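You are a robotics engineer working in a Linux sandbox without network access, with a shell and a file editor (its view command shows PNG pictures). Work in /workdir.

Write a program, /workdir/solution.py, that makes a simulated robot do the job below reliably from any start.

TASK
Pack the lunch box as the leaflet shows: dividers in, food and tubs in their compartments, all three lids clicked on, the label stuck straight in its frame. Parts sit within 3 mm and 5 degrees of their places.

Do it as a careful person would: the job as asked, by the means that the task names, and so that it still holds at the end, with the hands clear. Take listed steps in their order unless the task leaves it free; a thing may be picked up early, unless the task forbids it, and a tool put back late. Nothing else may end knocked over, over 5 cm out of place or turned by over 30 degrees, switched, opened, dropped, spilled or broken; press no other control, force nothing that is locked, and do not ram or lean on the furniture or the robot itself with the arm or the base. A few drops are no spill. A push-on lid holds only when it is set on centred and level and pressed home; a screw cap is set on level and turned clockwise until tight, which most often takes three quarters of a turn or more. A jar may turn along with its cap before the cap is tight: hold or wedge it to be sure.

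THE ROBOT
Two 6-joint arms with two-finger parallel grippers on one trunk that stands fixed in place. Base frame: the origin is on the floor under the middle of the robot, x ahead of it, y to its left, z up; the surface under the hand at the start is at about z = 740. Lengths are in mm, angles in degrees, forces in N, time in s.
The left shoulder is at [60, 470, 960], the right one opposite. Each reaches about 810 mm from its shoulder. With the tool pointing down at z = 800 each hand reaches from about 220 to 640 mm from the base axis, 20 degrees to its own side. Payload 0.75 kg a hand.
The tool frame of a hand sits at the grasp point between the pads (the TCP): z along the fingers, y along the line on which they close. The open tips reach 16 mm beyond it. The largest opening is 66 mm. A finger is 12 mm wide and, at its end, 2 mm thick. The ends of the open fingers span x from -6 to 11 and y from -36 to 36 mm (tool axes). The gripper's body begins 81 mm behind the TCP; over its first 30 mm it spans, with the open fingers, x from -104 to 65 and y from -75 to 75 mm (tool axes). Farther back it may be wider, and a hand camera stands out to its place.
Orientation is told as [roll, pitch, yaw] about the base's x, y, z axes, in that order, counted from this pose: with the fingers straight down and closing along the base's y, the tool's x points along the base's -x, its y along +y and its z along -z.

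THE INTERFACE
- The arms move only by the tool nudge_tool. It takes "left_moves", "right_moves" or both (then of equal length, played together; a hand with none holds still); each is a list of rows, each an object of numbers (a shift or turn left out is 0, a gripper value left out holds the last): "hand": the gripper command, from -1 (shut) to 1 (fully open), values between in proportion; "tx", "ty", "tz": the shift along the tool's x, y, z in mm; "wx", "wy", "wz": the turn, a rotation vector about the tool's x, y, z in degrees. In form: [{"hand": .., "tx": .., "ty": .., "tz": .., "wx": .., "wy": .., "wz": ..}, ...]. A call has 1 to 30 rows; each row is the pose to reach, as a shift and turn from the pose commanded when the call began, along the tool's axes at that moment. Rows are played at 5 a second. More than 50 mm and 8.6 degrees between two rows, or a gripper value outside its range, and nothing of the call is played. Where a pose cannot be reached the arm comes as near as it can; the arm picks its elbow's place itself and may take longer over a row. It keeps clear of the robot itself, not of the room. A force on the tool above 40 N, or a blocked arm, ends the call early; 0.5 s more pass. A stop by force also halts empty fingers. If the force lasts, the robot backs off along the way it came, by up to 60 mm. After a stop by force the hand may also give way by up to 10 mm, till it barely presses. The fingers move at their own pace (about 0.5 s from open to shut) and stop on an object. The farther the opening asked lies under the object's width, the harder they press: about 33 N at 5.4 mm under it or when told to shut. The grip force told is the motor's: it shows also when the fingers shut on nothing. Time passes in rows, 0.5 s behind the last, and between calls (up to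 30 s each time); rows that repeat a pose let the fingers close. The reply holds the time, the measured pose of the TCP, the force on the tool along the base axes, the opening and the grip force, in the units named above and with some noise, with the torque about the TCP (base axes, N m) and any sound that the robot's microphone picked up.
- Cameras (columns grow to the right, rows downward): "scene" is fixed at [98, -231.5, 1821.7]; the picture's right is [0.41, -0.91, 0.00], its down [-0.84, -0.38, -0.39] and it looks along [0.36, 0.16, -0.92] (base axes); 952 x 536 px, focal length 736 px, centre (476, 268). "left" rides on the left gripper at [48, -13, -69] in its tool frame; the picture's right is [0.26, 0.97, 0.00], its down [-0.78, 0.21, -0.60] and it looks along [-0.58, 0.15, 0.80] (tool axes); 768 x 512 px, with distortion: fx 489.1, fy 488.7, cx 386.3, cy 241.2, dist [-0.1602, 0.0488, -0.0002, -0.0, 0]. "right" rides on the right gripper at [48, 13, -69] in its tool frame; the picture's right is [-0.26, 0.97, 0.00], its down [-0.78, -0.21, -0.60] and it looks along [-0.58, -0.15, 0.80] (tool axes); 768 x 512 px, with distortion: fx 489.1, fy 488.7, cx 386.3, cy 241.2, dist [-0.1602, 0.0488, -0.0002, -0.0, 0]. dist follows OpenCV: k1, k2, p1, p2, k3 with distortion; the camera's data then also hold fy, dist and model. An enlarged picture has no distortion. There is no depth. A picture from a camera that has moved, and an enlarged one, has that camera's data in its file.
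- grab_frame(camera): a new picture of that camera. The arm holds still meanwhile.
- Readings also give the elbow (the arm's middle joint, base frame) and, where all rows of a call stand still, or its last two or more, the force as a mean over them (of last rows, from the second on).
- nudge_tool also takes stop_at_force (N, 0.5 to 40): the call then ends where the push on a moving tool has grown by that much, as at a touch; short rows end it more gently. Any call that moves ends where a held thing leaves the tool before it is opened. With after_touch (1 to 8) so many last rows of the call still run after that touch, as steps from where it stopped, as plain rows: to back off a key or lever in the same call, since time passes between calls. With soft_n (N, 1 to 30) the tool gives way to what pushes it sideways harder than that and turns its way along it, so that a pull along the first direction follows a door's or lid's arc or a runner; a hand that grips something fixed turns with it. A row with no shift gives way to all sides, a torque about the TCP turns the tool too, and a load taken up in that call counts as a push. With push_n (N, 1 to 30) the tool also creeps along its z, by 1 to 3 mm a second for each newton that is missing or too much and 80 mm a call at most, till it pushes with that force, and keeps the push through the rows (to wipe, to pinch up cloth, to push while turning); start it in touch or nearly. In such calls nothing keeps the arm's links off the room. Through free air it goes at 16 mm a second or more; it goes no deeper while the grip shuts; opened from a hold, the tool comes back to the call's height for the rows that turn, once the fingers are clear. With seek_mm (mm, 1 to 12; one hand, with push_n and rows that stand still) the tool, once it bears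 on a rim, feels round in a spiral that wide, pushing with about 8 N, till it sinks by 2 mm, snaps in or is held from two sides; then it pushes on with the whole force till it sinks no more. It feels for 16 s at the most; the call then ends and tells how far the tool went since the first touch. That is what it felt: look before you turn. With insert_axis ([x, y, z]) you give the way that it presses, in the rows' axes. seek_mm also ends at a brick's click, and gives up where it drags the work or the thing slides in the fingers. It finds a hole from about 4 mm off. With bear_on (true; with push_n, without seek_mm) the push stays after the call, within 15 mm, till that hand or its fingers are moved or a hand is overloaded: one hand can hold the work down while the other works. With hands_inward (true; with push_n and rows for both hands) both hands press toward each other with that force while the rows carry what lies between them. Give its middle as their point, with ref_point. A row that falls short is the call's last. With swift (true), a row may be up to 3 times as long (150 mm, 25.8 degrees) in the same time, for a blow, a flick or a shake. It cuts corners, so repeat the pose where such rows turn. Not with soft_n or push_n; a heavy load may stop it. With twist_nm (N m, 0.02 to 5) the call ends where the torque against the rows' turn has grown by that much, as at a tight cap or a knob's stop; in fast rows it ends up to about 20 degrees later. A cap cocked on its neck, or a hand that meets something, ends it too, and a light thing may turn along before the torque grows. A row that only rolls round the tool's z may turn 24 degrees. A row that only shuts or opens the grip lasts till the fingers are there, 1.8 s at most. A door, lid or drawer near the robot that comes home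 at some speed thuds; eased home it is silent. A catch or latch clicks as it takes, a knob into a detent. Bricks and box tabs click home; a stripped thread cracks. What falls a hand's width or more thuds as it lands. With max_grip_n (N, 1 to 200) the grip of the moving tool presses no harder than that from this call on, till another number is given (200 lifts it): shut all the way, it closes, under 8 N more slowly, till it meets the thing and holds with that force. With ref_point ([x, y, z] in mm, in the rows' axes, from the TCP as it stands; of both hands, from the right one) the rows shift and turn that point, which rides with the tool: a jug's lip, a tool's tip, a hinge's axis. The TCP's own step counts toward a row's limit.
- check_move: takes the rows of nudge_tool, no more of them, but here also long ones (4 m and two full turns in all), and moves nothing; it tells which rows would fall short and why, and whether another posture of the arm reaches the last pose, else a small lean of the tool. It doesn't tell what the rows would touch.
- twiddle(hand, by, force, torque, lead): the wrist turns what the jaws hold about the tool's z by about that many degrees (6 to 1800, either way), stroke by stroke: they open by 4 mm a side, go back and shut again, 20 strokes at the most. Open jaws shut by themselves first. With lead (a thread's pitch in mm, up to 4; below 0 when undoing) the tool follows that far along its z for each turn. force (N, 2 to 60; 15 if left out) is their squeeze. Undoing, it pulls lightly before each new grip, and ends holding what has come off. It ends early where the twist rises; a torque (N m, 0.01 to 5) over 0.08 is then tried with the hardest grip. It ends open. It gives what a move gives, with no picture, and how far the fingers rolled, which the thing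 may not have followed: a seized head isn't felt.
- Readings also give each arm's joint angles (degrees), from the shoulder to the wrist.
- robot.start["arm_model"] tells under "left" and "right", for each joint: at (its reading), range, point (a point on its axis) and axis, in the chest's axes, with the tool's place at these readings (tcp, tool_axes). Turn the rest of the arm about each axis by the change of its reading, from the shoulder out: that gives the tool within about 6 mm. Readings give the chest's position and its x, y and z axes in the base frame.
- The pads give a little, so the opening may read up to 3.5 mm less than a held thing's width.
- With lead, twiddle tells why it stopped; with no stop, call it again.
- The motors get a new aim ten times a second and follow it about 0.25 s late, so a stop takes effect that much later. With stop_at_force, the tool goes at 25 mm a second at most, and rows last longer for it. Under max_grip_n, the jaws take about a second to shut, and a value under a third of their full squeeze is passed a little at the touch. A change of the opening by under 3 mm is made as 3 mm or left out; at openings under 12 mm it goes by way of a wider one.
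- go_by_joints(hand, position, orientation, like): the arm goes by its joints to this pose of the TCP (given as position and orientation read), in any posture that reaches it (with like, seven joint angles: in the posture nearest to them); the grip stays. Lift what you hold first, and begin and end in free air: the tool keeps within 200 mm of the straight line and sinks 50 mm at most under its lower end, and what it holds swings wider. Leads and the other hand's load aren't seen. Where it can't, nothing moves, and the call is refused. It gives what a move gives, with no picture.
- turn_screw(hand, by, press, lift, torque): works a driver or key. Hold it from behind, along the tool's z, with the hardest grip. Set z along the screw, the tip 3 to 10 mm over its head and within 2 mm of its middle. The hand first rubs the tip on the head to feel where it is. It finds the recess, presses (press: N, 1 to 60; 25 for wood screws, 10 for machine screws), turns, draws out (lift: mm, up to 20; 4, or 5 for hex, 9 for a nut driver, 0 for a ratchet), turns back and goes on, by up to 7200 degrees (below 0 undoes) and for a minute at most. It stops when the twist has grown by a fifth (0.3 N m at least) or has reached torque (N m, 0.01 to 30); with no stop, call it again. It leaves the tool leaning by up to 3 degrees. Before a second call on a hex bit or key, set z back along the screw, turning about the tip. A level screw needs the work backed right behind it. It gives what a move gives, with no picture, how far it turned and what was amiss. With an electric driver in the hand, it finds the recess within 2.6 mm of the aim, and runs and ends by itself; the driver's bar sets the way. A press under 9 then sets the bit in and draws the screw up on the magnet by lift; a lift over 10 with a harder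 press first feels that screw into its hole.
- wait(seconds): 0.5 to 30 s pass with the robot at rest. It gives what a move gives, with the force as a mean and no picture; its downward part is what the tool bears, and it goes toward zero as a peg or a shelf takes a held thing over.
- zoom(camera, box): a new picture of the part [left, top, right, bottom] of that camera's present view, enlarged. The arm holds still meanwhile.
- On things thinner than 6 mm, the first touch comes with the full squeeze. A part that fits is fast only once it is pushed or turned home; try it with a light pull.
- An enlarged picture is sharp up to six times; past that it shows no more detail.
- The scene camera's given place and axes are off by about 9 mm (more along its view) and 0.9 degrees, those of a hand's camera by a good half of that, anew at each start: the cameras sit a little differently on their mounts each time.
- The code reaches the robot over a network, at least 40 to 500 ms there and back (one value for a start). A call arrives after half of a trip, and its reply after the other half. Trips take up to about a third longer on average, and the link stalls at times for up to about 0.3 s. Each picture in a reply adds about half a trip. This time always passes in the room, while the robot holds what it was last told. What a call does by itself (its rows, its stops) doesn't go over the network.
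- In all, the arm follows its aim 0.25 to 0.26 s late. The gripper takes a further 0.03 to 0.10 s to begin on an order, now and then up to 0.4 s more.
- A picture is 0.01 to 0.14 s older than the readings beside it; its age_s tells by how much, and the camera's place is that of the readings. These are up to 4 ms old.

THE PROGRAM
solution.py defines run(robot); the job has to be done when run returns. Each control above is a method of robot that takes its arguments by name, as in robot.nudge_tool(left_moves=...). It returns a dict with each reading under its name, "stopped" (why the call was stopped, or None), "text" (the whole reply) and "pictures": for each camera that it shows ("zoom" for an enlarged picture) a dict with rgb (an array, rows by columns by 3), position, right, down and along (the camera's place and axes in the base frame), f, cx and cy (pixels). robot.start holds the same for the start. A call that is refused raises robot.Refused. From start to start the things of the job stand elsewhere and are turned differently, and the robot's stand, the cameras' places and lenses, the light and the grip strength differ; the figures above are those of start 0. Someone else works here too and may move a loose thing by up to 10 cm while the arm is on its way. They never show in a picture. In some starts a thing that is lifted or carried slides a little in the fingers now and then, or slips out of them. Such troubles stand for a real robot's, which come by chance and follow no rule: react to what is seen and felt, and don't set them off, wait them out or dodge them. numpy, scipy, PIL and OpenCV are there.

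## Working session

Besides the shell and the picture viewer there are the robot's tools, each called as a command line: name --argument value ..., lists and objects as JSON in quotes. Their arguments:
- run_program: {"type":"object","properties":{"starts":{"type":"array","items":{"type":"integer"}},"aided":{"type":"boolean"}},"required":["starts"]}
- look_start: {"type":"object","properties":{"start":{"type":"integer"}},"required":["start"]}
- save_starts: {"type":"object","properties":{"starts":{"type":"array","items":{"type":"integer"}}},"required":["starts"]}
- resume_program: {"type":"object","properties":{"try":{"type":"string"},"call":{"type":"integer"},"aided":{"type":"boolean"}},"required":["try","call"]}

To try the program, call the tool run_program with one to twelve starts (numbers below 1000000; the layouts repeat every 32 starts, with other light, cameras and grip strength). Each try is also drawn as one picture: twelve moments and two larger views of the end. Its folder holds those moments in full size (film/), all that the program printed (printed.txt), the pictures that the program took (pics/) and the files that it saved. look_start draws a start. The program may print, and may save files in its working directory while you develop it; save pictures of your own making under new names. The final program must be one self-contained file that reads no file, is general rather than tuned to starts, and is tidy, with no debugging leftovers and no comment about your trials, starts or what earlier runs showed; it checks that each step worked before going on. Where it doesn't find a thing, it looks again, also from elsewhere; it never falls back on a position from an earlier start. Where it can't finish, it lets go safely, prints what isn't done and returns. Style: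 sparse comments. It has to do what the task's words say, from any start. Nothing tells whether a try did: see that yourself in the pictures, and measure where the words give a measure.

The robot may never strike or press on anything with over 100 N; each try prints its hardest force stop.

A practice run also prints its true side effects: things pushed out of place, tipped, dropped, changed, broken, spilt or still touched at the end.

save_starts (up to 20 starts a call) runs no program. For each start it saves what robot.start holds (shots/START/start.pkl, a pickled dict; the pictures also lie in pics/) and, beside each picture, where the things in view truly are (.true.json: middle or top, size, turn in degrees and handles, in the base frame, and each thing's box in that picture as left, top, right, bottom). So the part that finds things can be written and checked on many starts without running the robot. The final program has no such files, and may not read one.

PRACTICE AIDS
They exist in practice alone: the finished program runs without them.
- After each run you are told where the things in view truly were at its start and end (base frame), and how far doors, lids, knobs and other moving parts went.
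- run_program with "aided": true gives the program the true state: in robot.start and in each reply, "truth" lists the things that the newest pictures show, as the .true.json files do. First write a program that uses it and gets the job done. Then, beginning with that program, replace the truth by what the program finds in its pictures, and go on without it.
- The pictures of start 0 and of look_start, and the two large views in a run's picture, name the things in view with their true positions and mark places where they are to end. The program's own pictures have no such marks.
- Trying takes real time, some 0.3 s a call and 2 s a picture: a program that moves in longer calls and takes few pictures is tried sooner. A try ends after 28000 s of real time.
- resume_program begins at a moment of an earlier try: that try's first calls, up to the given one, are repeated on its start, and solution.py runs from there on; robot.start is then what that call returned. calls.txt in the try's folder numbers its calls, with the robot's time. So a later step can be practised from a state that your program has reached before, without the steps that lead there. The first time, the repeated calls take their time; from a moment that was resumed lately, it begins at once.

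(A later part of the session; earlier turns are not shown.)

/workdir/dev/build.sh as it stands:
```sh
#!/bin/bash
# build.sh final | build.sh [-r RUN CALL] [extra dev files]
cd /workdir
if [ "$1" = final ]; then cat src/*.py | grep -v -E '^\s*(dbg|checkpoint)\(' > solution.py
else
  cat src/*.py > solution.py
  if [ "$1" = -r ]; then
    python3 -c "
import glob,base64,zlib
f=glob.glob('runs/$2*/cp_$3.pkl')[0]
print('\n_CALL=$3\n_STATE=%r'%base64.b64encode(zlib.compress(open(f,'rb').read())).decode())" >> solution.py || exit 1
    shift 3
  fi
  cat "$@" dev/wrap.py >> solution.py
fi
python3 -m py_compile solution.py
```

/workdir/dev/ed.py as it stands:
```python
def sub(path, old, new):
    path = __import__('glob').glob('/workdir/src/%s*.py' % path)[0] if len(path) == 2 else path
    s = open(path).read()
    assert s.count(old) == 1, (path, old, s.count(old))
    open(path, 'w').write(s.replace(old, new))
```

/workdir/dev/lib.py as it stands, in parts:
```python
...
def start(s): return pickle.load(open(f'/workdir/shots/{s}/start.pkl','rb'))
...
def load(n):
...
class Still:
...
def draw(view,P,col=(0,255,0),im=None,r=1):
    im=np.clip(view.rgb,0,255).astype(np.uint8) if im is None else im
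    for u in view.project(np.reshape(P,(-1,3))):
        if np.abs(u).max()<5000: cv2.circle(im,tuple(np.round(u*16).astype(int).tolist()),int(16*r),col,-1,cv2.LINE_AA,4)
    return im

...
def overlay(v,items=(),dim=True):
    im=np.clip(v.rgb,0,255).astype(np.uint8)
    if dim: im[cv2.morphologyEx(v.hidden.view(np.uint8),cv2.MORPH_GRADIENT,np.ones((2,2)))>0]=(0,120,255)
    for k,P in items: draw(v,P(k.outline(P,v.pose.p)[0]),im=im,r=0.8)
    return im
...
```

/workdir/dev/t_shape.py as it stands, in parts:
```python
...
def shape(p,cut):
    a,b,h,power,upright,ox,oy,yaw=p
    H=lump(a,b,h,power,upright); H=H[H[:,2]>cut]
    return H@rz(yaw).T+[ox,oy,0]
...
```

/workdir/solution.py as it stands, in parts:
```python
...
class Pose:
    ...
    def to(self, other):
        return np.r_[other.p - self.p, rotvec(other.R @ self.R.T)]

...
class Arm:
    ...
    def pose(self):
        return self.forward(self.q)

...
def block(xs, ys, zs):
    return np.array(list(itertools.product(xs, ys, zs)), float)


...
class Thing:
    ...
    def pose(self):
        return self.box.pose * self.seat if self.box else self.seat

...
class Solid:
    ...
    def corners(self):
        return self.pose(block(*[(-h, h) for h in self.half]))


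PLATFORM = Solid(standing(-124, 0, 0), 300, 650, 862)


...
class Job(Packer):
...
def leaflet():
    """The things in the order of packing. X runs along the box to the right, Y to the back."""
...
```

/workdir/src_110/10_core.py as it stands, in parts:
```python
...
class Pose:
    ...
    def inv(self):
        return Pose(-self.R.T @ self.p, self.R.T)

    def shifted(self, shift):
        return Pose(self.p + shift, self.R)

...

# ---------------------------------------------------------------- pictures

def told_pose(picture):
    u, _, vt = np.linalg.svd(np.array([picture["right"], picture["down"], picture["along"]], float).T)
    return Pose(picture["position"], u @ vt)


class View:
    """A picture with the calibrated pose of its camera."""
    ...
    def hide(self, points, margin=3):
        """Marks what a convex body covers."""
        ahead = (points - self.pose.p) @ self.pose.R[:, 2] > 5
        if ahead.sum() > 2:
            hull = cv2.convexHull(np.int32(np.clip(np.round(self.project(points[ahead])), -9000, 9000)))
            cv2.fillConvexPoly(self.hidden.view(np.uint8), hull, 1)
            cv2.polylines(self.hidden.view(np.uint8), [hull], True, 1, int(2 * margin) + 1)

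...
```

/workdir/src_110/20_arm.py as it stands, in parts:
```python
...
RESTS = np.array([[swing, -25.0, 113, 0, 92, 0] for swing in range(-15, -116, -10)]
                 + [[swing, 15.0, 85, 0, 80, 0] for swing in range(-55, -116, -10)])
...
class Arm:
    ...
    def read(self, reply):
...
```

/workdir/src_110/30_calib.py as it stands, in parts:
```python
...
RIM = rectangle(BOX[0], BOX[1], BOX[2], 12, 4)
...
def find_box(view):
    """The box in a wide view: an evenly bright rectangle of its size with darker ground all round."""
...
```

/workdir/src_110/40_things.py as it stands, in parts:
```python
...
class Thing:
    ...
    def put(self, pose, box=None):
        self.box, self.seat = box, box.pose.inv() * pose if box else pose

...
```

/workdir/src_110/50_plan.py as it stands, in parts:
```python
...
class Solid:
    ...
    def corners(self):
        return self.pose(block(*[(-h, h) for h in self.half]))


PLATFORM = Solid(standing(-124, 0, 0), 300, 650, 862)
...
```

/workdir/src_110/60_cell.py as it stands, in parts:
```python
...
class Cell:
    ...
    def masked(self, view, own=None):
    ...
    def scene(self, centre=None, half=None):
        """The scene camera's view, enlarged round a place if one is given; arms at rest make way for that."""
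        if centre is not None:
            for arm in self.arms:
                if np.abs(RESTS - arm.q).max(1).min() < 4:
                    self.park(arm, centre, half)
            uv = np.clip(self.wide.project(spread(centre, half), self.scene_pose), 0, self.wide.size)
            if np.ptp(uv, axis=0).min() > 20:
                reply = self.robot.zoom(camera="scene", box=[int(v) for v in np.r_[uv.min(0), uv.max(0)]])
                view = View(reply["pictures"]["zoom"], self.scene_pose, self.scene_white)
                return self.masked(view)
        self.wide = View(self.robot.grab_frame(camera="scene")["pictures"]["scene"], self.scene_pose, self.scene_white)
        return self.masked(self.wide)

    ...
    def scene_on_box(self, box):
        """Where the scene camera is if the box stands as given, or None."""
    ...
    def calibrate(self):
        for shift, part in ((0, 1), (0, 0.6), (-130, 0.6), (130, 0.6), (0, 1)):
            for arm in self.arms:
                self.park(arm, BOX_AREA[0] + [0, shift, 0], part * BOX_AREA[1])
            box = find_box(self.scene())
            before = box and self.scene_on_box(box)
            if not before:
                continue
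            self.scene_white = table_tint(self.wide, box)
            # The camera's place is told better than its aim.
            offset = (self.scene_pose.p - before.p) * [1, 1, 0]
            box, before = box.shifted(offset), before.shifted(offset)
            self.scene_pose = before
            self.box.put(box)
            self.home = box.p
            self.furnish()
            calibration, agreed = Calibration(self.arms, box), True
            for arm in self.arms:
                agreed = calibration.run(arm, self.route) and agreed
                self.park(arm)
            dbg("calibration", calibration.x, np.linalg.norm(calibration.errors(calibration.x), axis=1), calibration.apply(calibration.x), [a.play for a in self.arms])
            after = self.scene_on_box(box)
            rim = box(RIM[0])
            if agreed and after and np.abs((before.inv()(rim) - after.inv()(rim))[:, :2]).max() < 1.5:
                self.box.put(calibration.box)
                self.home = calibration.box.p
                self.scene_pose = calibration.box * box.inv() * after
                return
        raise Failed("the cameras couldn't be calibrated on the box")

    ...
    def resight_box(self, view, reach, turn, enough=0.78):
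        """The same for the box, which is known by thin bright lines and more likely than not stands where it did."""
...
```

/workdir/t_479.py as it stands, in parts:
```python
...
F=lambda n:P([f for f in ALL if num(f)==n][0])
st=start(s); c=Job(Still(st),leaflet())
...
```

```bash
cd /workdir && python3 - <<'E'
exec(open('dev/ed.py').read())
sub('60','''                view = View(reply["pictures"]["zoom"], self.scene_pose, self.scene_white)
''','''                view = View(reply["pictures"]["zoom"], self.scene_pose, self.scene_white)
                view.hide(PLATFORM.corners()[1::2])
''')
sub('60','''        for shift, part in ((0, 1), (0, 0.6), (-130, 0.6), (130, 0.6), (0, 1)):
''','''        for shift, part in ((0, 1), (0, 0.6), (-130, 0.6), (130, 0.6), (0, 1)):
            self.scene_pose = told_pose(self.robot.start["pictures"]["scene"])
''')
E
cat > t_479b.py <<'E'
__name__='x'
exec(open('/workdir/t_479.py').read())
print(PLATFORM.corners()[1::2])
def Z(n):
    v=View(F(n),c.scene_pose,c.scene_white); v.hide(PLATFORM.corners()[1::2]); return c.masked(v)
for a in c.arms: a.q=RESTS[-1].copy()
ims=[]
for w,z,z2 in ((4,6,75),(77,78,141),(143,145,206)):
    c.scene_pose=told_pose(st['pictures']['scene'])
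    c.wide=View(F(w),c.scene_pose); box=find_box(c.wide); print('box',box.p,box.yaw)
    c.scene=lambda *a:Z(z)
    before=c.scene_on_box(box)
    v=Z(z); v.pose=before or c.scene_pose; ims.append(draw(v,box(RIM[0]),im=overlay(v)))
    if not before: continue
    offset=(c.scene_pose.p-before.p)*[1,1,0]; box,before=box.shifted(offset),before.shifted(offset); c.scene_pose=before; print(' shifted',box.p)
    c.scene=lambda *a:Z(z2)
    after=c.scene_on_box(box); rim=box(RIM[0])
    if after: print(' diff',np.abs((before.inv()(rim) - after.inv()(rim))).max(0))
    v=Z(z2); v.pose=after or c.scene_pose; ims.append(draw(v,box(RIM[0]),im=overlay(v)))
    c.box.put(box); c.home=box.p; print(c.resight_box(Z(z2),12,4)); c.box.put(box.shifted([-8,5,0])); print(c.resight_box(Z(z2),12,4)); c.box.put(box.shifted([8,5,0])); print(c.resight_box(Z(z2),12,4))
ims=[cv2.resize(i,(750,int(750*i.shape[0]/i.shape[1])))[:430] for i in ims[:2]]
cv2.imwrite('v/b.png',np.hstack(ims)[...,::-1])
E
python3 t_479b.py
```

```text
[[-424. -650.  862.]
 [-424.  650.  862.]
 [ 176. -650.  862.]
 [ 176.  650.  862.]]
box [343. -25. 740.] -90.0
   scene [38.18  6.73  9.46 -0.89  0.22  1.22] 279 279
 shifted [304.82 -31.73 740.  ]
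   scene [-0.22 -0.38  0.91 -0.01  0.01  0.  ] 270 270
 diff [0.01 0.08 0.89]
      sight box [304.8  -31.69 740.  ] -90.0 score 1 fit 1.00 vis 0.97 
True
      sight box [304.8  -31.69 740.  ] -90.0 score 1 fit 1.00 vis 0.97 
True
      sight box [304.8  -31.69 740.  ] -90.0 score 1 fit 1.00 vis 0.97 
True
box [343. -25. 740.] -90.0
   scene [37.56  7.04  9.81 -0.9   0.21  1.2 ] 279 279
 shifted [305.44 -32.04 740.  ]
   scene [ 0.43 -0.69  0.31  0.01  0.01  0.02] 270 271
 diff [0.07 0.01 0.44]
      sight box [305.48 -31.99 740.  ] -90.0 score 1 fit 1.00 vis 0.97 
True
      sight box [305.48 -31.99 740.  ] -90.0 score 1 fit 1.00 vis 0.97 
True
      sight box [305.48 -31.99 740.  ] -90.0 score 1 fit 1.00 vis 0.97 
True
box [340. -19. 740.] -90.0
   scene [34.68 12.82  9.57 -0.9   0.21  1.21] 278 279
 shifted [305.32 -31.82 740.  ]
   scene [ 0.31 -0.5   0.46  0.    0.02  0.01] 271 271
 diff [0.05 0.03 0.44]
      sight box [305.35 -31.78 740.  ] -90.0 score 1 fit 1.00 vis 0.97 
True
      sight box [305.35 -31.78 740.  ] -90.0 score 1 fit 1.00 vis 0.97 
True
      sight box [305.35 -31.78 740.  ] -90.0 score 1 fit 1.00 vis 0.97 
True
```

View /workdir/v/b.png

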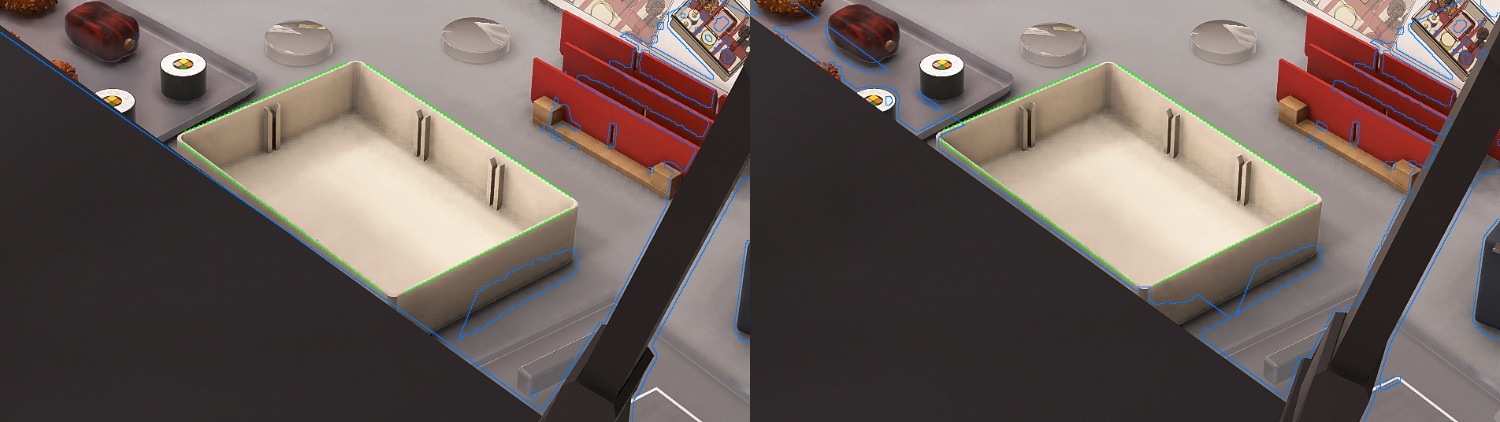

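```bash
cd /workdir && python3 - <<'E'
exec(open('dev/ed.py').read())
sub('60','''                view.hide(PLATFORM.corners()[1::2])
''','''                view.hide(PLATFORM.top())
''')
sub('50','''        return self.pose(block(*[(-h, h) for h in self.half]))
''','''        return self.pose(block(*[(-h, h) for h in self.half]))

    def top(self):
        return self.corners()[1::2]
''')
E
cat > t_reg.py <<'E'
exec(open('/workdir/dev/lib.py').read())
dbg=lambda *a:None
def P(f):
    p=json.load(open(f[:-3]+'json')); p['rgb']=cv2.imread(f)[...,::-1].copy(); return p
num=lambda f:int(os.path.basename(f).split('_')[0])
for d in (sorted(glob.glob('runs/111*'))+['runs/109_start460']+glob.glob('runs/076_start296')+glob.glob('runs/076_start115')+glob.glob('runs/076_start203')+glob.glob('runs/095_start440'))[int(sys.argv[1])::2]:
    ALL=sorted(glob.glob(d+'/pics/*.png'),key=num); st=start(0); c=Job(Still(st),leaflet())
    w=[f for f in ALL if 'scene' in f][1]; z=[f for f in ALL if 'zoom' in f][:2]; told=told_pose(P(w))
    for a in c.arms: a.q=RESTS[6].copy()
    box=find_box(View(P(w),told)); res=[]
    for mask in (0,1):
        c.scene_pose=told
        def Z(f):
            v=View(P(f),c.scene_pose)
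            if mask: v.hide(PLATFORM.top())
            return c.masked(v)
        for f in z:
            c.scene=lambda *a:Z(f); c.scene_pose=c.scene_on_box(box) or c.scene_pose
        res.append(c.scene_pose)
    print(d,res[0].to(res[1]))
E
(python3 t_reg.py 0 > /tmp/r0 2>&1 & python3 t_reg.py 1 > /tmp/r1 2>&1; wait); cat /tmp/r0 /tmp/r1; dev/build.sh final && python3 dev/lint.py 120; cp solution.py final_112.py; diff final_110.py solution.py
```

```text
runs/111_start472 [0. 0. 0. 0. 0. 0.]
runs/111_start474 [0. 0. 0. 0. 0. 0.]
runs/111_start476 [0. 0. 0. 0. 0. 0.]
runs/111_start478 [0. 0. 0. 0. 0. 0.]
runs/111_start480 [0. 0. 0. 0. 0. 0.]
runs/111_start482 [0. 0. 0. 0. 0. 0.]
runs/109_start460 [0. 0. 0. 0. 0. 0.]
runs/076_start115 [0. 0. 0. 0. 0. 0.]
runs/095_start440 [0. 0. 0. 0. 0. 0.]
runs/111_start473 [0. 0. 0. 0. 0. 0.]
runs/111_start475 [0. 0. 0. 0. 0. 0.]
runs/111_start477 [0. 0. 0. 0. 0. 0.]
runs/111_start479 [-80.79  17.58  34.35  -1.47  -1.33  -1.47]
runs/111_start481 [0. 0. 0. 0. 0. 0.]
runs/111_start483 [0. 0. 0. 0. 0. 0.]
runs/076_start296 [ 0.01  0.    0.02 -0.    0.    0.  ]
runs/076_start203 [0. 0. 0. 0. 0. 0.]
undefined set()
2740 lines; long: [] over120: 0
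1260a1261,1263
>     def top(self):
>         return self.corners()[1::2]
> 
1576a1580
>                 view.hide(PLATFORM.top())
1621a1626
>             self.scene_pose = told_pose(self.robot.start["pictures"]["scene"])
```

run_program --starts '[479,484,485,486,487,488,489,490,491,492,493,499]'

```text
start 479: the program ran to its end; ended at 2718 s after 1324 calls; force stops 2, the hardest at 42 N; side effects: none; picture: runs/113_start479/film.png
truly, at the start (base frame, mm): cream lunch box middle [313.0, -39.0, 765.0], turned -91.0 degrees; long divider middle [588.0, -81.0, 766.0], turned -88.0 degrees; short divider middle [518.0, -84.0, 766.0], turned -88.0 degrees; short divider middle [553.0, -82.0, 766.0], turned -88.0 degrees; small croquette middle [295.0, 384.0, 759.0], turned -84.0 degrees; glazed rib middle [306.0, 285.0, 758.0], turned -84.0 degrees; rice roll slice middle [316.0, 190.0, 755.0], turned -84.0 degrees; rice roll slice middle [241.0, 182.0, 755.0], turned -84.0 degrees; radish tub middle [539.0, 278.0, 755.0], turned -69.0 degrees; sauce tub middle [457.0, 340.0, 755.0], turned -73.0 degrees; lunch box label middle [447.0, -345.0, 815.0], turned -73.0 degrees; round tub lid middle [545.0, 97.0, 745.0], turned 8.0 degrees; round tub lid middle [430.0, 184.0, 745.0], turned -163.0 degrees; lunch box lid middle [285.0, -334.0, 755.0], turned -94.0 degrees; steel food tray middle [268.0, 285.0, 746.0], turned -84.0 degrees; pizza box lid flap middle [322.0, 524.0, 741.0], turned to 0.0 degrees (shut 90.0, open 0.0)
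truly, at the end (base frame, mm): cream lunch box middle [313.0, -29.0, 765.0], turned -93.0 degrees; long divider middle [313.0, -30.0, 764.0], turned -93.0 degrees; short divider middle [314.0, 11.0, 764.0], turned 178.0 degrees; short divider middle [311.0, -70.0, 764.0], turned -2.0 degrees; small croquette middle [359.0, 49.0, 759.0], turned -92.0 degrees; glazed rib middle [356.0, -32.0, 758.0], turned -92.0 degrees; rice roll slice middle [253.0, 52.0, 755.0], turned -101.0 degrees; rice roll slice middle [292.0, 52.0, 755.0], turned -86.0 degrees; chicken bite middle [371.0, -93.0, 758.0], turned -13.0 degrees; chicken bite middle [334.0, -112.0, 758.0], turned 5.0 degrees; chicken bite middle [369.0, -132.0, 758.0], turned -73.0 degrees; radish tub middle [269.0, -29.0, 759.0], turned -115.0 degrees; sauce tub middle [266.0, -108.0, 759.0], turned -119.0 degrees; lunch box label middle [313.0, -30.0, 793.0], turned -93.0 degrees; round tub lid middle [266.0, -108.0, 773.0], turned -2.0 degrees; round tub lid middle [269.0, -29.0, 773.0], turned 165.0 degrees
truly, parts that move: pizza box lid flap turns from 90 (shut) to 0 (open) degrees: 0 at the start, 0 to 0 on the way, 0 at the end
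Trying again: the short divider doesn't meet the wall.
Trying again: the rib slipped out.
Trying again: the left hand met something on its way down.
The lunch box is packed, closed and labelled.

start 484: the program ran to its end; ended at 1536 s after 845 calls; force stops 0; side effects: none; picture: runs/113_start484/film.png
truly, at the start (base frame, mm): cream lunch box middle [316.0, -143.0, 765.0], turned -82.0 degrees; long divider middle [538.0, -153.0, 766.0], turned -100.0 degrees; short divider middle [470.0, -141.0, 766.0], turned -100.0 degrees; short divider middle [504.0, -147.0, 766.0], turned -100.0 degrees; small croquette middle [317.0, 264.0, 759.0], turned -92.0 degrees; glazed rib middle [314.0, 164.0, 758.0], turned -92.0 degrees; rice roll slice middle [311.0, 69.0, 755.0], turned -92.0 degrees; rice roll slice middle [235.0, 71.0, 755.0], turned -92.0 degrees; chicken bite middle [240.0, 271.0, 758.0], turned -92.0 degrees; chicken bite middle [238.0, 204.0, 758.0], turned -92.0 degrees; chicken bite middle [236.0, 137.0, 758.0], turned -92.0 degrees; radish tub middle [460.0, 238.0, 755.0], turned -2.0 degrees; sauce tub middle [415.0, 39.0, 755.0], turned -176.0 degrees; lunch box label middle [455.0, -418.0, 815.0], turned -97.0 degrees; round tub lid middle [500.0, 58.0, 745.0], turned -180.0 degrees; round tub lid middle [572.0, 284.0, 745.0], turned 103.0 degrees
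truly, at the end (base frame, mm): cream lunch box middle [317.0, -138.0, 765.0], turned -83.0 degrees; long divider middle [317.0, -138.0, 764.0], turned -83.0 degrees; short divider middle [322.0, -178.0, 764.0], turned -172.0 degrees; short divider middle [311.0, -97.0, 764.0], turned -172.0 degrees; small croquette middle [349.0, -52.0, 759.0], turned -84.0 degrees; glazed rib middle [360.0, -132.0, 758.0], turned -81.0 degrees; rice roll slice middle [281.0, -61.0, 755.0], turned -96.0 degrees; rice roll slice middle [243.0, -65.0, 755.0], turned -84.0 degrees; chicken bite middle [387.0, -191.0, 758.0], turned 172.0 degrees; chicken bite middle [351.0, -216.0, 758.0], turned -40.0 degrees; chicken bite middle [389.0, -228.0, 758.0], turned -130.0 degrees; radish tub middle [273.0, -144.0, 759.0], turned -30.0 degrees; sauce tub middle [283.0, -224.0, 759.0], turned 176.0 degrees; lunch box label middle [317.0, -138.0, 793.0], turned -83.0 degrees; round tub lid middle [273.0, -144.0, 773.0], turned 144.0 degrees; round tub lid middle [283.0, -224.0, 773.0], turned 65.0 degrees
Trying again: the fingers missed the sauce tub.
The lunch box is packed, closed and labelled.

start 485: the program ran to its end; ended at 1372 s after 703 calls; force stops 0; side effects: none; picture: runs/113_start485/film.png
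truly, at the start (base frame, mm): cream lunch box middle [299.0, -238.0, 765.0], turned -85.0 degrees; long divider middle [514.0, -206.0, 766.0], turned -102.0 degrees; short divider middle [446.0, -192.0, 766.0], turned -102.0 degrees; short divider middle [480.0, -199.0, 766.0], turned -102.0 degrees; small croquette middle [339.0, 209.0, 759.0], turned -84.0 degrees; glazed rib middle [349.0, 109.0, 758.0], turned -84.0 degrees; rice roll slice middle [358.0, 14.0, 755.0], turned -84.0 degrees; rice roll slice middle [282.0, 7.0, 755.0], turned -84.0 degrees; chicken bite middle [261.0, 205.0, 758.0], turned -84.0 degrees; chicken bite middle [267.0, 139.0, 758.0], turned -84.0 degrees; chicken bite middle [274.0, 72.0, 758.0], turned -84.0 degrees; radish tub middle [622.0, 123.0, 755.0], turned 12.0 degrees; sauce tub middle [474.0, 216.0, 755.0], turned -62.0 degrees; lunch box label middle [508.0, -510.0, 815.0], turned -89.0 degrees; round tub lid middle [488.0, 2.0, 745.0], turned -18.0 degrees; round tub lid middle [518.0, 116.0, 745.0], turned -173.0 degrees
truly, at the end (base frame, mm): cream lunch box middle [309.0, -235.0, 765.0], turned -84.0 degrees; long divider middle [308.0, -235.0, 764.0], turned -84.0 degrees; short divider middle [312.0, -275.0, 764.0], turned -174.0 degrees; short divider middle [304.0, -195.0, 764.0], turned -174.0 degrees; small croquette middle [343.0, -151.0, 759.0], turned -83.0 degrees; glazed rib middle [353.0, -231.0, 758.0], turned -83.0 degrees; rice roll slice middle [277.0, -157.0, 755.0], turned -93.0 degrees; rice roll slice middle [238.0, -161.0, 755.0], turned -57.0 degrees; chicken bite middle [341.0, -313.0, 758.0], turned -120.0 degrees; chicken bite middle [380.0, -328.0, 758.0], turned -107.0 degrees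; chicken bite middle [376.0, -288.0, 758.0], turned -138.0 degrees; radish tub middle [265.0, -239.0, 759.0], turned -40.0 degrees; sauce tub middle [275.0, -320.0, 759.0], turned -115.0 degrees; lunch box label middle [309.0, -235.0, 793.0], turned -84.0 degrees; round tub lid middle [265.0, -239.0, 773.0], turned -162.0 degrees; round tub lid middle [275.0, -320.0, 773.0], turned 138.0 degrees
The lunch box is packed, closed and labelled.

start 486: the program ran to its end; ended at 1640 s after 905 calls; force stops 0; side effects: none; picture: runs/113_start486/film.png
truly, at the start (base frame, mm): cream lunch box middle [335.0, -204.0, 765.0], turned 92.0 degrees; long divider middle [559.0, -287.0, 766.0], turned -92.0 degrees; short divider middle [489.0, -284.0, 766.0], turned -92.0 degrees; short divider middle [524.0, -285.0, 766.0], turned -92.0 degrees; small croquette middle [359.0, 223.0, 759.0], turned -90.0 degrees; glazed rib middle [359.0, 124.0, 758.0], turned -90.0 degrees; rice roll slice middle [358.0, 28.0, 755.0], turned -90.0 degrees; rice roll slice middle [282.0, 29.0, 755.0], turned -90.0 degrees; chicken bite middle [281.0, 228.0, 758.0], turned -90.0 degrees; chicken bite middle [281.0, 161.0, 758.0], turned -90.0 degrees; chicken bite middle [281.0, 94.0, 758.0], turned -90.0 degrees; radish tub middle [652.0, 77.0, 755.0], turned 30.0 degrees; sauce tub middle [536.0, 20.0, 755.0], turned -64.0 degrees; lunch box label middle [467.0, -554.0, 815.0], turned -95.0 degrees; round tub lid middle [494.0, 148.0, 745.0], turned -21.0 degrees; round tub lid middle [586.0, 206.0, 745.0], turned 152.0 degrees
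truly, at the end (base frame, mm): cream lunch box middle [334.0, -198.0, 765.0], turned 94.0 degrees; long divider middle [334.0, -198.0, 764.0], turned -86.0 degrees; short divider middle [337.0, -239.0, 764.0], turned -176.0 degrees; short divider middle [331.0, -158.0, 764.0], turned -176.0 degrees; small croquette middle [372.0, -114.0, 759.0], turned -86.0 degrees; glazed rib middle [376.0, -196.0, 758.0], turned -86.0 degrees; rice roll slice middle [304.0, -119.0, 755.0], turned -87.0 degrees; rice roll slice middle [265.0, -122.0, 755.0], turned -97.0 degrees; chicken bite middle [400.0, -293.0, 758.0], turned -131.0 degrees; chicken bite middle [364.0, -276.0, 758.0], turned -143.0 degrees; chicken bite middle [398.0, -256.0, 758.0], turned -132.0 degrees; radish tub middle [291.0, -202.0, 759.0], turned -85.0 degrees; sauce tub middle [296.0, -283.0, 759.0], turned -105.0 degrees; lunch box label middle [334.0, -198.0, 793.0], turned -86.0 degrees; round tub lid middle [291.0, -202.0, 773.0], turned -63.0 degrees; round tub lid middle [296.0, -283.0, 773.0], turned 105.0 degrees
The lunch box is packed, closed and labelled.

start 487: the program ran to its end; ended at 2177 s after 1008 calls; force stops 0; side effects: none; picture: runs/113_start487/film.png
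truly, at the start (base frame, mm): cream lunch box middle [362.0, -84.0, 765.0], turned -103.0 degrees; long divider middle [627.0, -139.0, 766.0], turned -77.0 degrees; short divider middle [559.0, -155.0, 766.0], turned -77.0 degrees; short divider middle [593.0, -147.0, 766.0], turned -77.0 degrees; small croquette middle [349.0, 328.0, 759.0], turned -90.0 degrees; glazed rib middle [350.0, 228.0, 758.0], turned -90.0 degrees; rice roll slice middle [350.0, 133.0, 755.0], turned -90.0 degrees; rice roll slice middle [274.0, 132.0, 755.0], turned -90.0 degrees; chicken bite middle [271.0, 332.0, 758.0], turned -90.0 degrees; chicken bite middle [271.0, 265.0, 758.0], turned -90.0 degrees; chicken bite middle [272.0, 198.0, 758.0], turned -90.0 degrees; radish tub middle [543.0, 24.0, 755.0], turned 165.0 degrees; sauce tub middle [470.0, 97.0, 755.0], turned 90.0 degrees; lunch box label middle [596.0, -443.0, 815.0], turned -76.0 degrees; round tub lid middle [610.0, 113.0, 745.0], turned 3.0 degrees; round tub lid middle [680.0, 217.0, 745.0], turned 85.0 degrees
truly, at the end (base frame, mm): cream lunch box middle [354.0, -78.0, 765.0], turned -104.0 degrees; long divider middle [354.0, -78.0, 764.0], turned -104.0 degrees; short divider middle [363.0, -39.0, 764.0], turned -14.0 degrees; short divider middle [344.0, -118.0, 764.0], turned -14.0 degrees; small croquette middle [417.0, -8.0, 759.0], turned -104.0 degrees; glazed rib middle [396.0, -87.0, 758.0], turned -103.0 degrees; rice roll slice middle [311.0, 15.0, 755.0], turned -104.0 degrees; rice roll slice middle [349.0, 6.0, 755.0], turned -91.0 degrees; chicken bite middle [358.0, -164.0, 758.0], turned -151.0 degrees; chicken bite middle [390.0, -190.0, 758.0], turned -42.0 degrees; chicken bite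 middle [398.0, -152.0, 758.0], turned -28.0 degrees; radish tub middle [312.0, -67.0, 759.0], turned 152.0 degrees; sauce tub middle [291.0, -146.0, 759.0], turned 32.0 degrees; lunch box label middle [353.0, -78.0, 793.0], turned -103.0 degrees; round tub lid middle [291.0, -146.0, 773.0], turned -23.0 degrees; round tub lid middle [312.0, -67.0, 773.0], turned 25.0 degrees
Trying again: the fingers missed the tub lid.
The lunch box is packed, closed and labelled.

start 488: the program ran to its end; ended at 1392 s after 779 calls; force stops 0; side effects: none; picture: runs/113_start488/film.png
truly, at the start (base frame, mm): cream lunch box middle [366.0, -174.0, 765.0], turned -8.0 degrees; long divider middle [602.0, -125.0, 766.0], turned -90.0 degrees; short divider middle [532.0, -125.0, 766.0], turned -90.0 degrees; short divider middle [567.0, -125.0, 766.0], turned -90.0 degrees; small croquette middle [350.0, 251.0, 759.0], turned -89.0 degrees; glazed rib middle [351.0, 151.0, 758.0], turned -89.0 degrees; rice roll slice middle [352.0, 55.0, 755.0], turned -89.0 degrees; rice roll slice middle [276.0, 55.0, 755.0], turned -89.0 degrees; chicken bite middle [272.0, 254.0, 758.0], turned -89.0 degrees; chicken bite middle [272.0, 187.0, 758.0], turned -89.0 degrees; chicken bite middle [273.0, 120.0, 758.0], turned -89.0 degrees; radish tub middle [476.0, 39.0, 755.0], turned 63.0 degrees; sauce tub middle [579.0, 37.0, 755.0], turned 1.0 degrees; lunch box label middle [486.0, -459.0, 815.0], turned -79.0 degrees; round tub lid middle [733.0, 214.0, 745.0], turned -175.0 degrees; round tub lid middle [599.0, 274.0, 745.0], turned 104.0 degrees
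truly, at the end (base frame, mm): cream lunch box middle [360.0, -172.0, 765.0], turned -11.0 degrees; long divider middle [360.0, -171.0, 764.0], turned -11.0 degrees; short divider middle [400.0, -179.0, 764.0], turned -101.0 degrees; short divider middle [321.0, -163.0, 764.0], turned -101.0 degrees; small croquette middle [290.0, -114.0, 759.0], turned -11.0 degrees; glazed rib middle [370.0, -130.0, 758.0], turned -11.0 degrees; rice roll slice middle [275.0, -179.0, 755.0], turned -85.0 degrees; rice roll slice middle [267.0, -218.0, 755.0], turned -98.0 degrees; chicken bite middle [433.0, -123.0, 758.0], turned -176.0 degrees; chicken bite middle [445.0, -162.0, 758.0], turned -130.0 degrees; chicken bite middle [471.0, -132.0, 758.0], turned -116.0 degrees; radish tub middle [351.0, -214.0, 759.0], turned 36.0 degrees; sauce tub middle [432.0, -229.0, 759.0], turned -23.0 degrees; lunch box label middle [360.0, -172.0, 793.0], turned -11.0 degrees; round tub lid middle [432.0, -229.0, 773.0], turned 131.0 degrees; round tub lid middle [351.0, -214.0, 773.0], turned 34.0 degrees
Trying again: the croquette slipped out.
The lunch box is packed, closed and labelled.

start 489: the program ran to its end; ended at 1388 s after 787 calls; force stops 1, the hardest at 41 N; side effects: none; picture: runs/113_start489/film.png
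truly, at the start (base frame, mm): cream lunch box middle [376.0, -109.0, 765.0], turned 82.0 degrees; long divider middle [612.0, -193.0, 766.0], turned -82.0 degrees; short divider middle [543.0, -202.0, 766.0], turned -82.0 degrees; short divider middle [577.0, -198.0, 766.0], turned -82.0 degrees; small croquette middle [389.0, 313.0, 759.0], turned -98.0 degrees; glazed rib middle [376.0, 214.0, 758.0], turned -98.0 degrees; rice roll slice middle [363.0, 119.0, 755.0], turned -98.0 degrees; rice roll slice middle [287.0, 129.0, 755.0], turned -98.0 degrees; chicken bite middle [312.0, 327.0, 758.0], turned -98.0 degrees; chicken bite middle [303.0, 261.0, 758.0], turned -98.0 degrees; chicken bite middle [294.0, 194.0, 758.0], turned -98.0 degrees; radish tub middle [542.0, 83.0, 755.0], turned 137.0 degrees; sauce tub middle [555.0, 187.0, 755.0], turned -140.0 degrees; lunch box label middle [554.0, -478.0, 815.0], turned -62.0 degrees; round tub lid middle [567.0, 301.0, 745.0], turned -81.0 degrees; round tub lid middle [658.0, 198.0, 745.0], turned 54.0 degrees
truly, at the end (base frame, mm): cream lunch box middle [370.0, -104.0, 765.0], turned 82.0 degrees; long divider middle [370.0, -104.0, 764.0], turned -98.0 degrees; short divider middle [364.0, -144.0, 764.0], turned -8.0 degrees; short divider middle [376.0, -64.0, 764.0], turned -8.0 degrees; small croquette middle [424.0, -29.0, 759.0], turned -99.0 degrees; glazed rib middle [412.0, -109.0, 758.0], turned -98.0 degrees; rice roll slice middle [357.0, -19.0, 755.0], turned -107.0 degrees; rice roll slice middle [318.0, -13.0, 755.0], turned -107.0 degrees; chicken bite middle [421.0, -174.0, 758.0], turned 177.0 degrees; chicken bite middle [417.0, -211.0, 758.0], turned -43.0 degrees; chicken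 bite middle [382.0, -187.0, 758.0], turned -117.0 degrees; radish tub middle [327.0, -96.0, 759.0], turned 70.0 degrees; sauce tub middle [313.0, -177.0, 759.0], turned 153.0 degrees; lunch box label middle [370.0, -104.0, 793.0], turned -98.0 degrees; round tub lid middle [313.0, -177.0, 773.0], turned -89.0 degrees; round tub lid middle [327.0, -96.0, 773.0], turned 16.0 degrees
The lunch box is packed, closed and labelled.

start 490: the program ran to its end; ended at 1744 s after 932 calls; force stops 0; side effects: none; picture: runs/113_start490/film.png
truly, at the start (base frame, mm): cream lunch box middle [297.0, -54.0, 765.0], turned -83.0 degrees; long divider middle [521.0, -130.0, 766.0], turned -97.0 degrees; short divider middle [452.0, -121.0, 766.0], turned -97.0 degrees; short divider middle [487.0, -125.0, 766.0], turned -97.0 degrees; small croquette middle [313.0, 365.0, 759.0], turned -88.0 degrees; glazed rib middle [316.0, 265.0, 758.0], turned -88.0 degrees; rice roll slice middle [318.0, 170.0, 755.0], turned -88.0 degrees; rice roll slice middle [242.0, 168.0, 755.0], turned -88.0 degrees; chicken bite middle [235.0, 368.0, 758.0], turned -88.0 degrees; chicken bite middle [237.0, 301.0, 758.0], turned -88.0 degrees; chicken bite middle [238.0, 234.0, 758.0], turned -88.0 degrees; radish tub middle [427.0, 193.0, 755.0], turned 32.0 degrees; sauce tub middle [471.0, 50.0, 755.0], turned 55.0 degrees; lunch box label middle [473.0, -381.0, 815.0], turned -68.0 degrees; round tub lid middle [558.0, 363.0, 745.0], turned 56.0 degrees; round tub lid middle [612.0, 258.0, 745.0], turned 60.0 degrees
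truly, at the end (base frame, mm): cream lunch box middle [306.0, -53.0, 765.0], turned -82.0 degrees; long divider middle [306.0, -53.0, 764.0], turned -82.0 degrees; short divider middle [311.0, -93.0, 764.0], turned -172.0 degrees; short divider middle [300.0, -13.0, 764.0], turned -172.0 degrees; small croquette middle [336.0, 33.0, 759.0], turned -82.0 degrees; glazed rib middle [348.0, -48.0, 758.0], turned -82.0 degrees; rice roll slice middle [232.0, 19.0, 755.0], turned -111.0 degrees; rice roll slice middle [271.0, 23.0, 755.0], turned -91.0 degrees; chicken bite middle [379.0, -143.0, 758.0], turned -106.0 degrees; chicken bite middle [341.0, -130.0, 758.0], turned -80.0 degrees; chicken bite middle [374.0, -105.0, 758.0], turned -126.0 degrees; radish tub middle [262.0, -59.0, 759.0], turned -6.0 degrees; sauce tub middle [273.0, -140.0, 759.0], turned 110.0 degrees; lunch box label middle [306.0, -54.0, 793.0], turned -82.0 degrees; round tub lid middle [273.0, -140.0, 773.0], turned -12.0 degrees; round tub lid middle [262.0, -59.0, 773.0], turned 9.0 degrees
Trying again: the chicken bite isn't where it was.
The lunch box is packed, closed and labelled.

start 491: the program ran to its end; ended at 1292 s after 743 calls; force stops 0; side effects: none; picture: runs/113_start491/film.png
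truly, at the start (base frame, mm): cream lunch box middle [419.0, -227.0, 765.0], turned 104.0 degrees; long divider middle [663.0, -173.0, 766.0], turned -86.0 degrees; short divider middle [594.0, -179.0, 766.0], turned -86.0 degrees; short divider middle [628.0, -176.0, 766.0], turned -86.0 degrees; small croquette middle [399.0, 226.0, 759.0], turned -89.0 degrees; glazed rib middle [401.0, 126.0, 758.0], turned -89.0 degrees; rice roll slice middle [402.0, 31.0, 755.0], turned -89.0 degrees; rice roll slice middle [326.0, 30.0, 755.0], turned -89.0 degrees; chicken bite middle [322.0, 229.0, 758.0], turned -89.0 degrees; chicken bite middle [322.0, 162.0, 758.0], turned -89.0 degrees; chicken bite middle [323.0, 95.0, 758.0], turned -89.0 degrees; radish tub middle [560.0, 102.0, 755.0], turned -74.0 degrees; sauce tub middle [526.0, -31.0, 755.0], turned 1.0 degrees; lunch box label middle [609.0, -417.0, 815.0], turned -89.0 degrees; round tub lid middle [654.0, 102.0, 745.0], turned -85.0 degrees; round tub lid middle [608.0, 235.0, 745.0], turned -36.0 degrees
truly, at the end (base frame, mm): cream lunch box middle [409.0, -223.0, 765.0], turned 103.0 degrees; long divider middle [409.0, -223.0, 764.0], turned -77.0 degrees; short divider middle [419.0, -262.0, 764.0], turned 13.0 degrees; short divider middle [399.0, -184.0, 764.0], turned 13.0 degrees; small croquette middle [432.0, -133.0, 759.0], turned -77.0 degrees; glazed rib middle [451.0, -213.0, 758.0], turned -77.0 degrees; rice roll slice middle [366.0, -151.0, 755.0], turned -106.0 degrees; rice roll slice middle [327.0, -159.0, 755.0], turned -104.0 degrees; chicken bite middle [453.0, -295.0, 758.0], turned -151.0 degrees; chicken bite middle [483.0, -269.0, 758.0], turned -149.0 degrees; chicken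 bite middle [491.0, -307.0, 758.0], turned -138.0 degrees; radish tub middle [367.0, -233.0, 759.0], turned -122.0 degrees; sauce tub middle [385.0, -312.0, 759.0], turned -16.0 degrees; lunch box label middle [408.0, -224.0, 793.0], turned -77.0 degrees; round tub lid middle [367.0, -233.0, 773.0], turned -146.0 degrees; round tub lid middle [385.0, -312.0, 773.0], turned -114.0 degrees
Trying again: the rice roll isn't where it was.
The lunch box is packed, closed and labelled.

start 492: the program ran to its end; ended at 1597 s after 765 calls; force stops 0; side effects: none; picture: runs/113_start492/film.png
truly, at the start (base frame, mm): cream lunch box middle [342.0, -215.0, 765.0], turned -88.0 degrees; long divider middle [560.0, -216.0, 766.0], turned -87.0 degrees; short divider middle [490.0, -220.0, 766.0], turned -87.0 degrees; short divider middle [525.0, -218.0, 766.0], turned -87.0 degrees; small croquette middle [323.0, 202.0, 759.0], turned -94.0 degrees; glazed rib middle [316.0, 102.0, 758.0], turned -94.0 degrees; rice roll slice middle [308.0, 7.0, 755.0], turned -94.0 degrees; rice roll slice middle [233.0, 13.0, 755.0], turned -94.0 degrees; chicken bite middle [246.0, 212.0, 758.0], turned -94.0 degrees; chicken bite middle [241.0, 145.0, 758.0], turned -94.0 degrees; chicken bite middle [236.0, 79.0, 758.0], turned -94.0 degrees; radish tub middle [448.0, -43.0, 755.0], turned -2.0 degrees; sauce tub middle [530.0, -7.0, 755.0], turned 124.0 degrees; lunch box label middle [450.0, -484.0, 815.0], turned -121.0 degrees; round tub lid middle [551.0, 159.0, 745.0], turned -109.0 degrees; round tub lid middle [455.0, 97.0, 745.0], turned 156.0 degrees
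truly, at the end (base frame, mm): cream lunch box middle [349.0, -210.0, 765.0], turned -89.0 degrees; long divider middle [349.0, -210.0, 764.0], turned -89.0 degrees; short divider middle [350.0, -250.0, 764.0], turned -179.0 degrees; short divider middle [348.0, -169.0, 764.0], turned -179.0 degrees; small croquette middle [390.0, -127.0, 759.0], turned -88.0 degrees; glazed rib middle [391.0, -208.0, 758.0], turned -88.0 degrees; rice roll slice middle [323.0, -130.0, 755.0], turned -107.0 degrees; rice roll slice middle [284.0, -132.0, 755.0], turned -94.0 degrees; chicken bite middle [411.0, -269.0, 758.0], turned -128.0 degrees; chicken bite middle [376.0, -289.0, 758.0], turned -139.0 degrees; chicken bite middle [413.0, -310.0, 758.0], turned -123.0 degrees; radish tub middle [305.0, -210.0, 759.0], turned -1.0 degrees; sauce tub middle [307.0, -292.0, 759.0], turned 110.0 degrees; lunch box label middle [348.0, -210.0, 793.0], turned -89.0 degrees; round tub lid middle [307.0, -292.0, 773.0], turned -168.0 degrees; round tub lid middle [305.0, -210.0, 773.0], turned 124.0 degrees
The lunch box is packed, closed and labelled.

start 493: the program ran to its end; ended at 1431 s after 815 calls; force stops 0; side effects: none; picture: runs/113_start493/film.png
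truly, at the start (base frame, mm): cream lunch box middle [301.0, -120.0, 765.0], turned -101.0 degrees; long divider middle [571.0, -221.0, 766.0], turned -101.0 degrees; short divider middle [502.0, -207.0, 766.0], turned -101.0 degrees; short divider middle [536.0, -214.0, 766.0], turned -101.0 degrees; small croquette middle [306.0, 319.0, 759.0], turned -83.0 degrees; glazed rib middle [318.0, 220.0, 758.0], turned -83.0 degrees; rice roll slice middle [329.0, 125.0, 755.0], turned -83.0 degrees; rice roll slice middle [254.0, 116.0, 755.0], turned -83.0 degrees; chicken bite middle [228.0, 314.0, 758.0], turned -83.0 degrees; chicken bite middle [236.0, 248.0, 758.0], turned -83.0 degrees; chicken bite middle [244.0, 181.0, 758.0], turned -83.0 degrees; radish tub middle [540.0, 58.0, 755.0], turned -78.0 degrees; sauce tub middle [656.0, 165.0, 755.0], turned 135.0 degrees; lunch box label middle [528.0, -416.0, 815.0], turned -112.0 degrees; round tub lid middle [443.0, 372.0, 745.0], turned 81.0 degrees; round tub lid middle [494.0, 222.0, 745.0], turned -2.0 degrees
truly, at the end (base frame, mm): cream lunch box middle [305.0, -113.0, 765.0], turned -100.0 degrees; long divider middle [305.0, -113.0, 764.0], turned -100.0 degrees; short divider middle [298.0, -154.0, 764.0], turned 170.0 degrees; short divider middle [312.0, -73.0, 764.0], turned -10.0 degrees; small croquette middle [362.0, -42.0, 759.0], turned -100.0 degrees; glazed rib middle [348.0, -119.0, 758.0], turned 80.0 degrees; rice roll slice middle [296.0, -30.0, 755.0], turned -92.0 degrees; rice roll slice middle [256.0, -22.0, 755.0], turned -91.0 degrees; chicken bite middle [348.0, -223.0, 758.0], turned -23.0 degrees; chicken bite middle [316.0, -197.0, 758.0], turned -120.0 degrees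; chicken bite middle [355.0, -185.0, 758.0], turned -95.0 degrees; radish tub middle [262.0, -106.0, 759.0], turned -118.0 degrees; sauce tub middle [248.0, -186.0, 759.0], turned 125.0 degrees; lunch box label middle [306.0, -113.0, 793.0], turned -100.0 degrees; round tub lid middle [248.0, -186.0, 773.0], turned 57.0 degrees; round tub lid middle [262.0, -106.0, 773.0], turned -42.0 degrees
The lunch box is packed, closed and labelled.

start 499: the program ran to its end; ended at 1338 s after 806 calls; force stops 0; side effects: none; picture: runs/113_start499/film.png
truly, at the start (base frame, mm): cream lunch box middle [345.0, -4.0, 765.0], turned 90.0 degrees; long divider middle [565.0, 4.0, 766.0], turned -90.0 degrees; short divider middle [495.0, 5.0, 766.0], turned -90.0 degrees; short divider middle [530.0, 4.0, 766.0], turned -90.0 degrees; small croquette middle [315.0, 397.0, 759.0], turned -83.0 degrees; glazed rib middle [327.0, 298.0, 758.0], turned -83.0 degrees; rice roll slice middle [338.0, 203.0, 755.0], turned -83.0 degrees; rice roll slice middle [263.0, 194.0, 755.0], turned -83.0 degrees; chicken bite middle [237.0, 392.0, 758.0], turned -83.0 degrees; chicken bite middle [245.0, 325.0, 758.0], turned -83.0 degrees; chicken bite middle [253.0, 259.0, 758.0], turned -83.0 degrees; radish tub middle [520.0, 464.0, 755.0], turned 89.0 degrees; sauce tub middle [440.0, 284.0, 755.0], turned -99.0 degrees; lunch box label middle [467.0, -235.0, 815.0], turned -75.0 degrees; round tub lid middle [526.0, 184.0, 745.0], turned 85.0 degrees; round tub lid middle [695.0, 311.0, 745.0], turned 130.0 degrees
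truly, at the end (base frame, mm): cream lunch box middle [344.0, -16.0, 765.0], turned 89.0 degrees; long divider middle [344.0, -16.0, 764.0], turned -91.0 degrees; short divider middle [343.0, -57.0, 764.0], turned -1.0 degrees; short divider middle [345.0, 24.0, 764.0], turned -1.0 degrees; small croquette middle [389.0, 63.0, 759.0], turned -91.0 degrees; glazed rib middle [387.0, -17.0, 758.0], turned -91.0 degrees; rice roll slice middle [321.0, 64.0, 755.0], turned -100.0 degrees; rice roll slice middle [282.0, 66.0, 755.0], turned -84.0 degrees; chicken bite middle [404.0, -117.0, 758.0], turned 108.0 degrees; chicken bite middle [367.0, -97.0, 758.0], turned -110.0 degrees; chicken bite middle [404.0, -79.0, 758.0], turned -173.0 degrees; radish tub middle [299.0, -16.0, 759.0], turned 28.0 degrees; sauce tub middle [297.0, -96.0, 759.0], turned -130.0 degrees; lunch box label middle [343.0, -16.0, 793.0], turned -91.0 degrees; round tub lid middle [297.0, -96.0, 773.0], turned 54.0 degrees; round tub lid middle [299.0, -16.0, 773.0], turned 41.0 degrees
Trying again: the short divider doesn't meet the wall.
Trying again: the short divider doesn't meet the wall.
The lunch box is packed, closed and labelled.
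```

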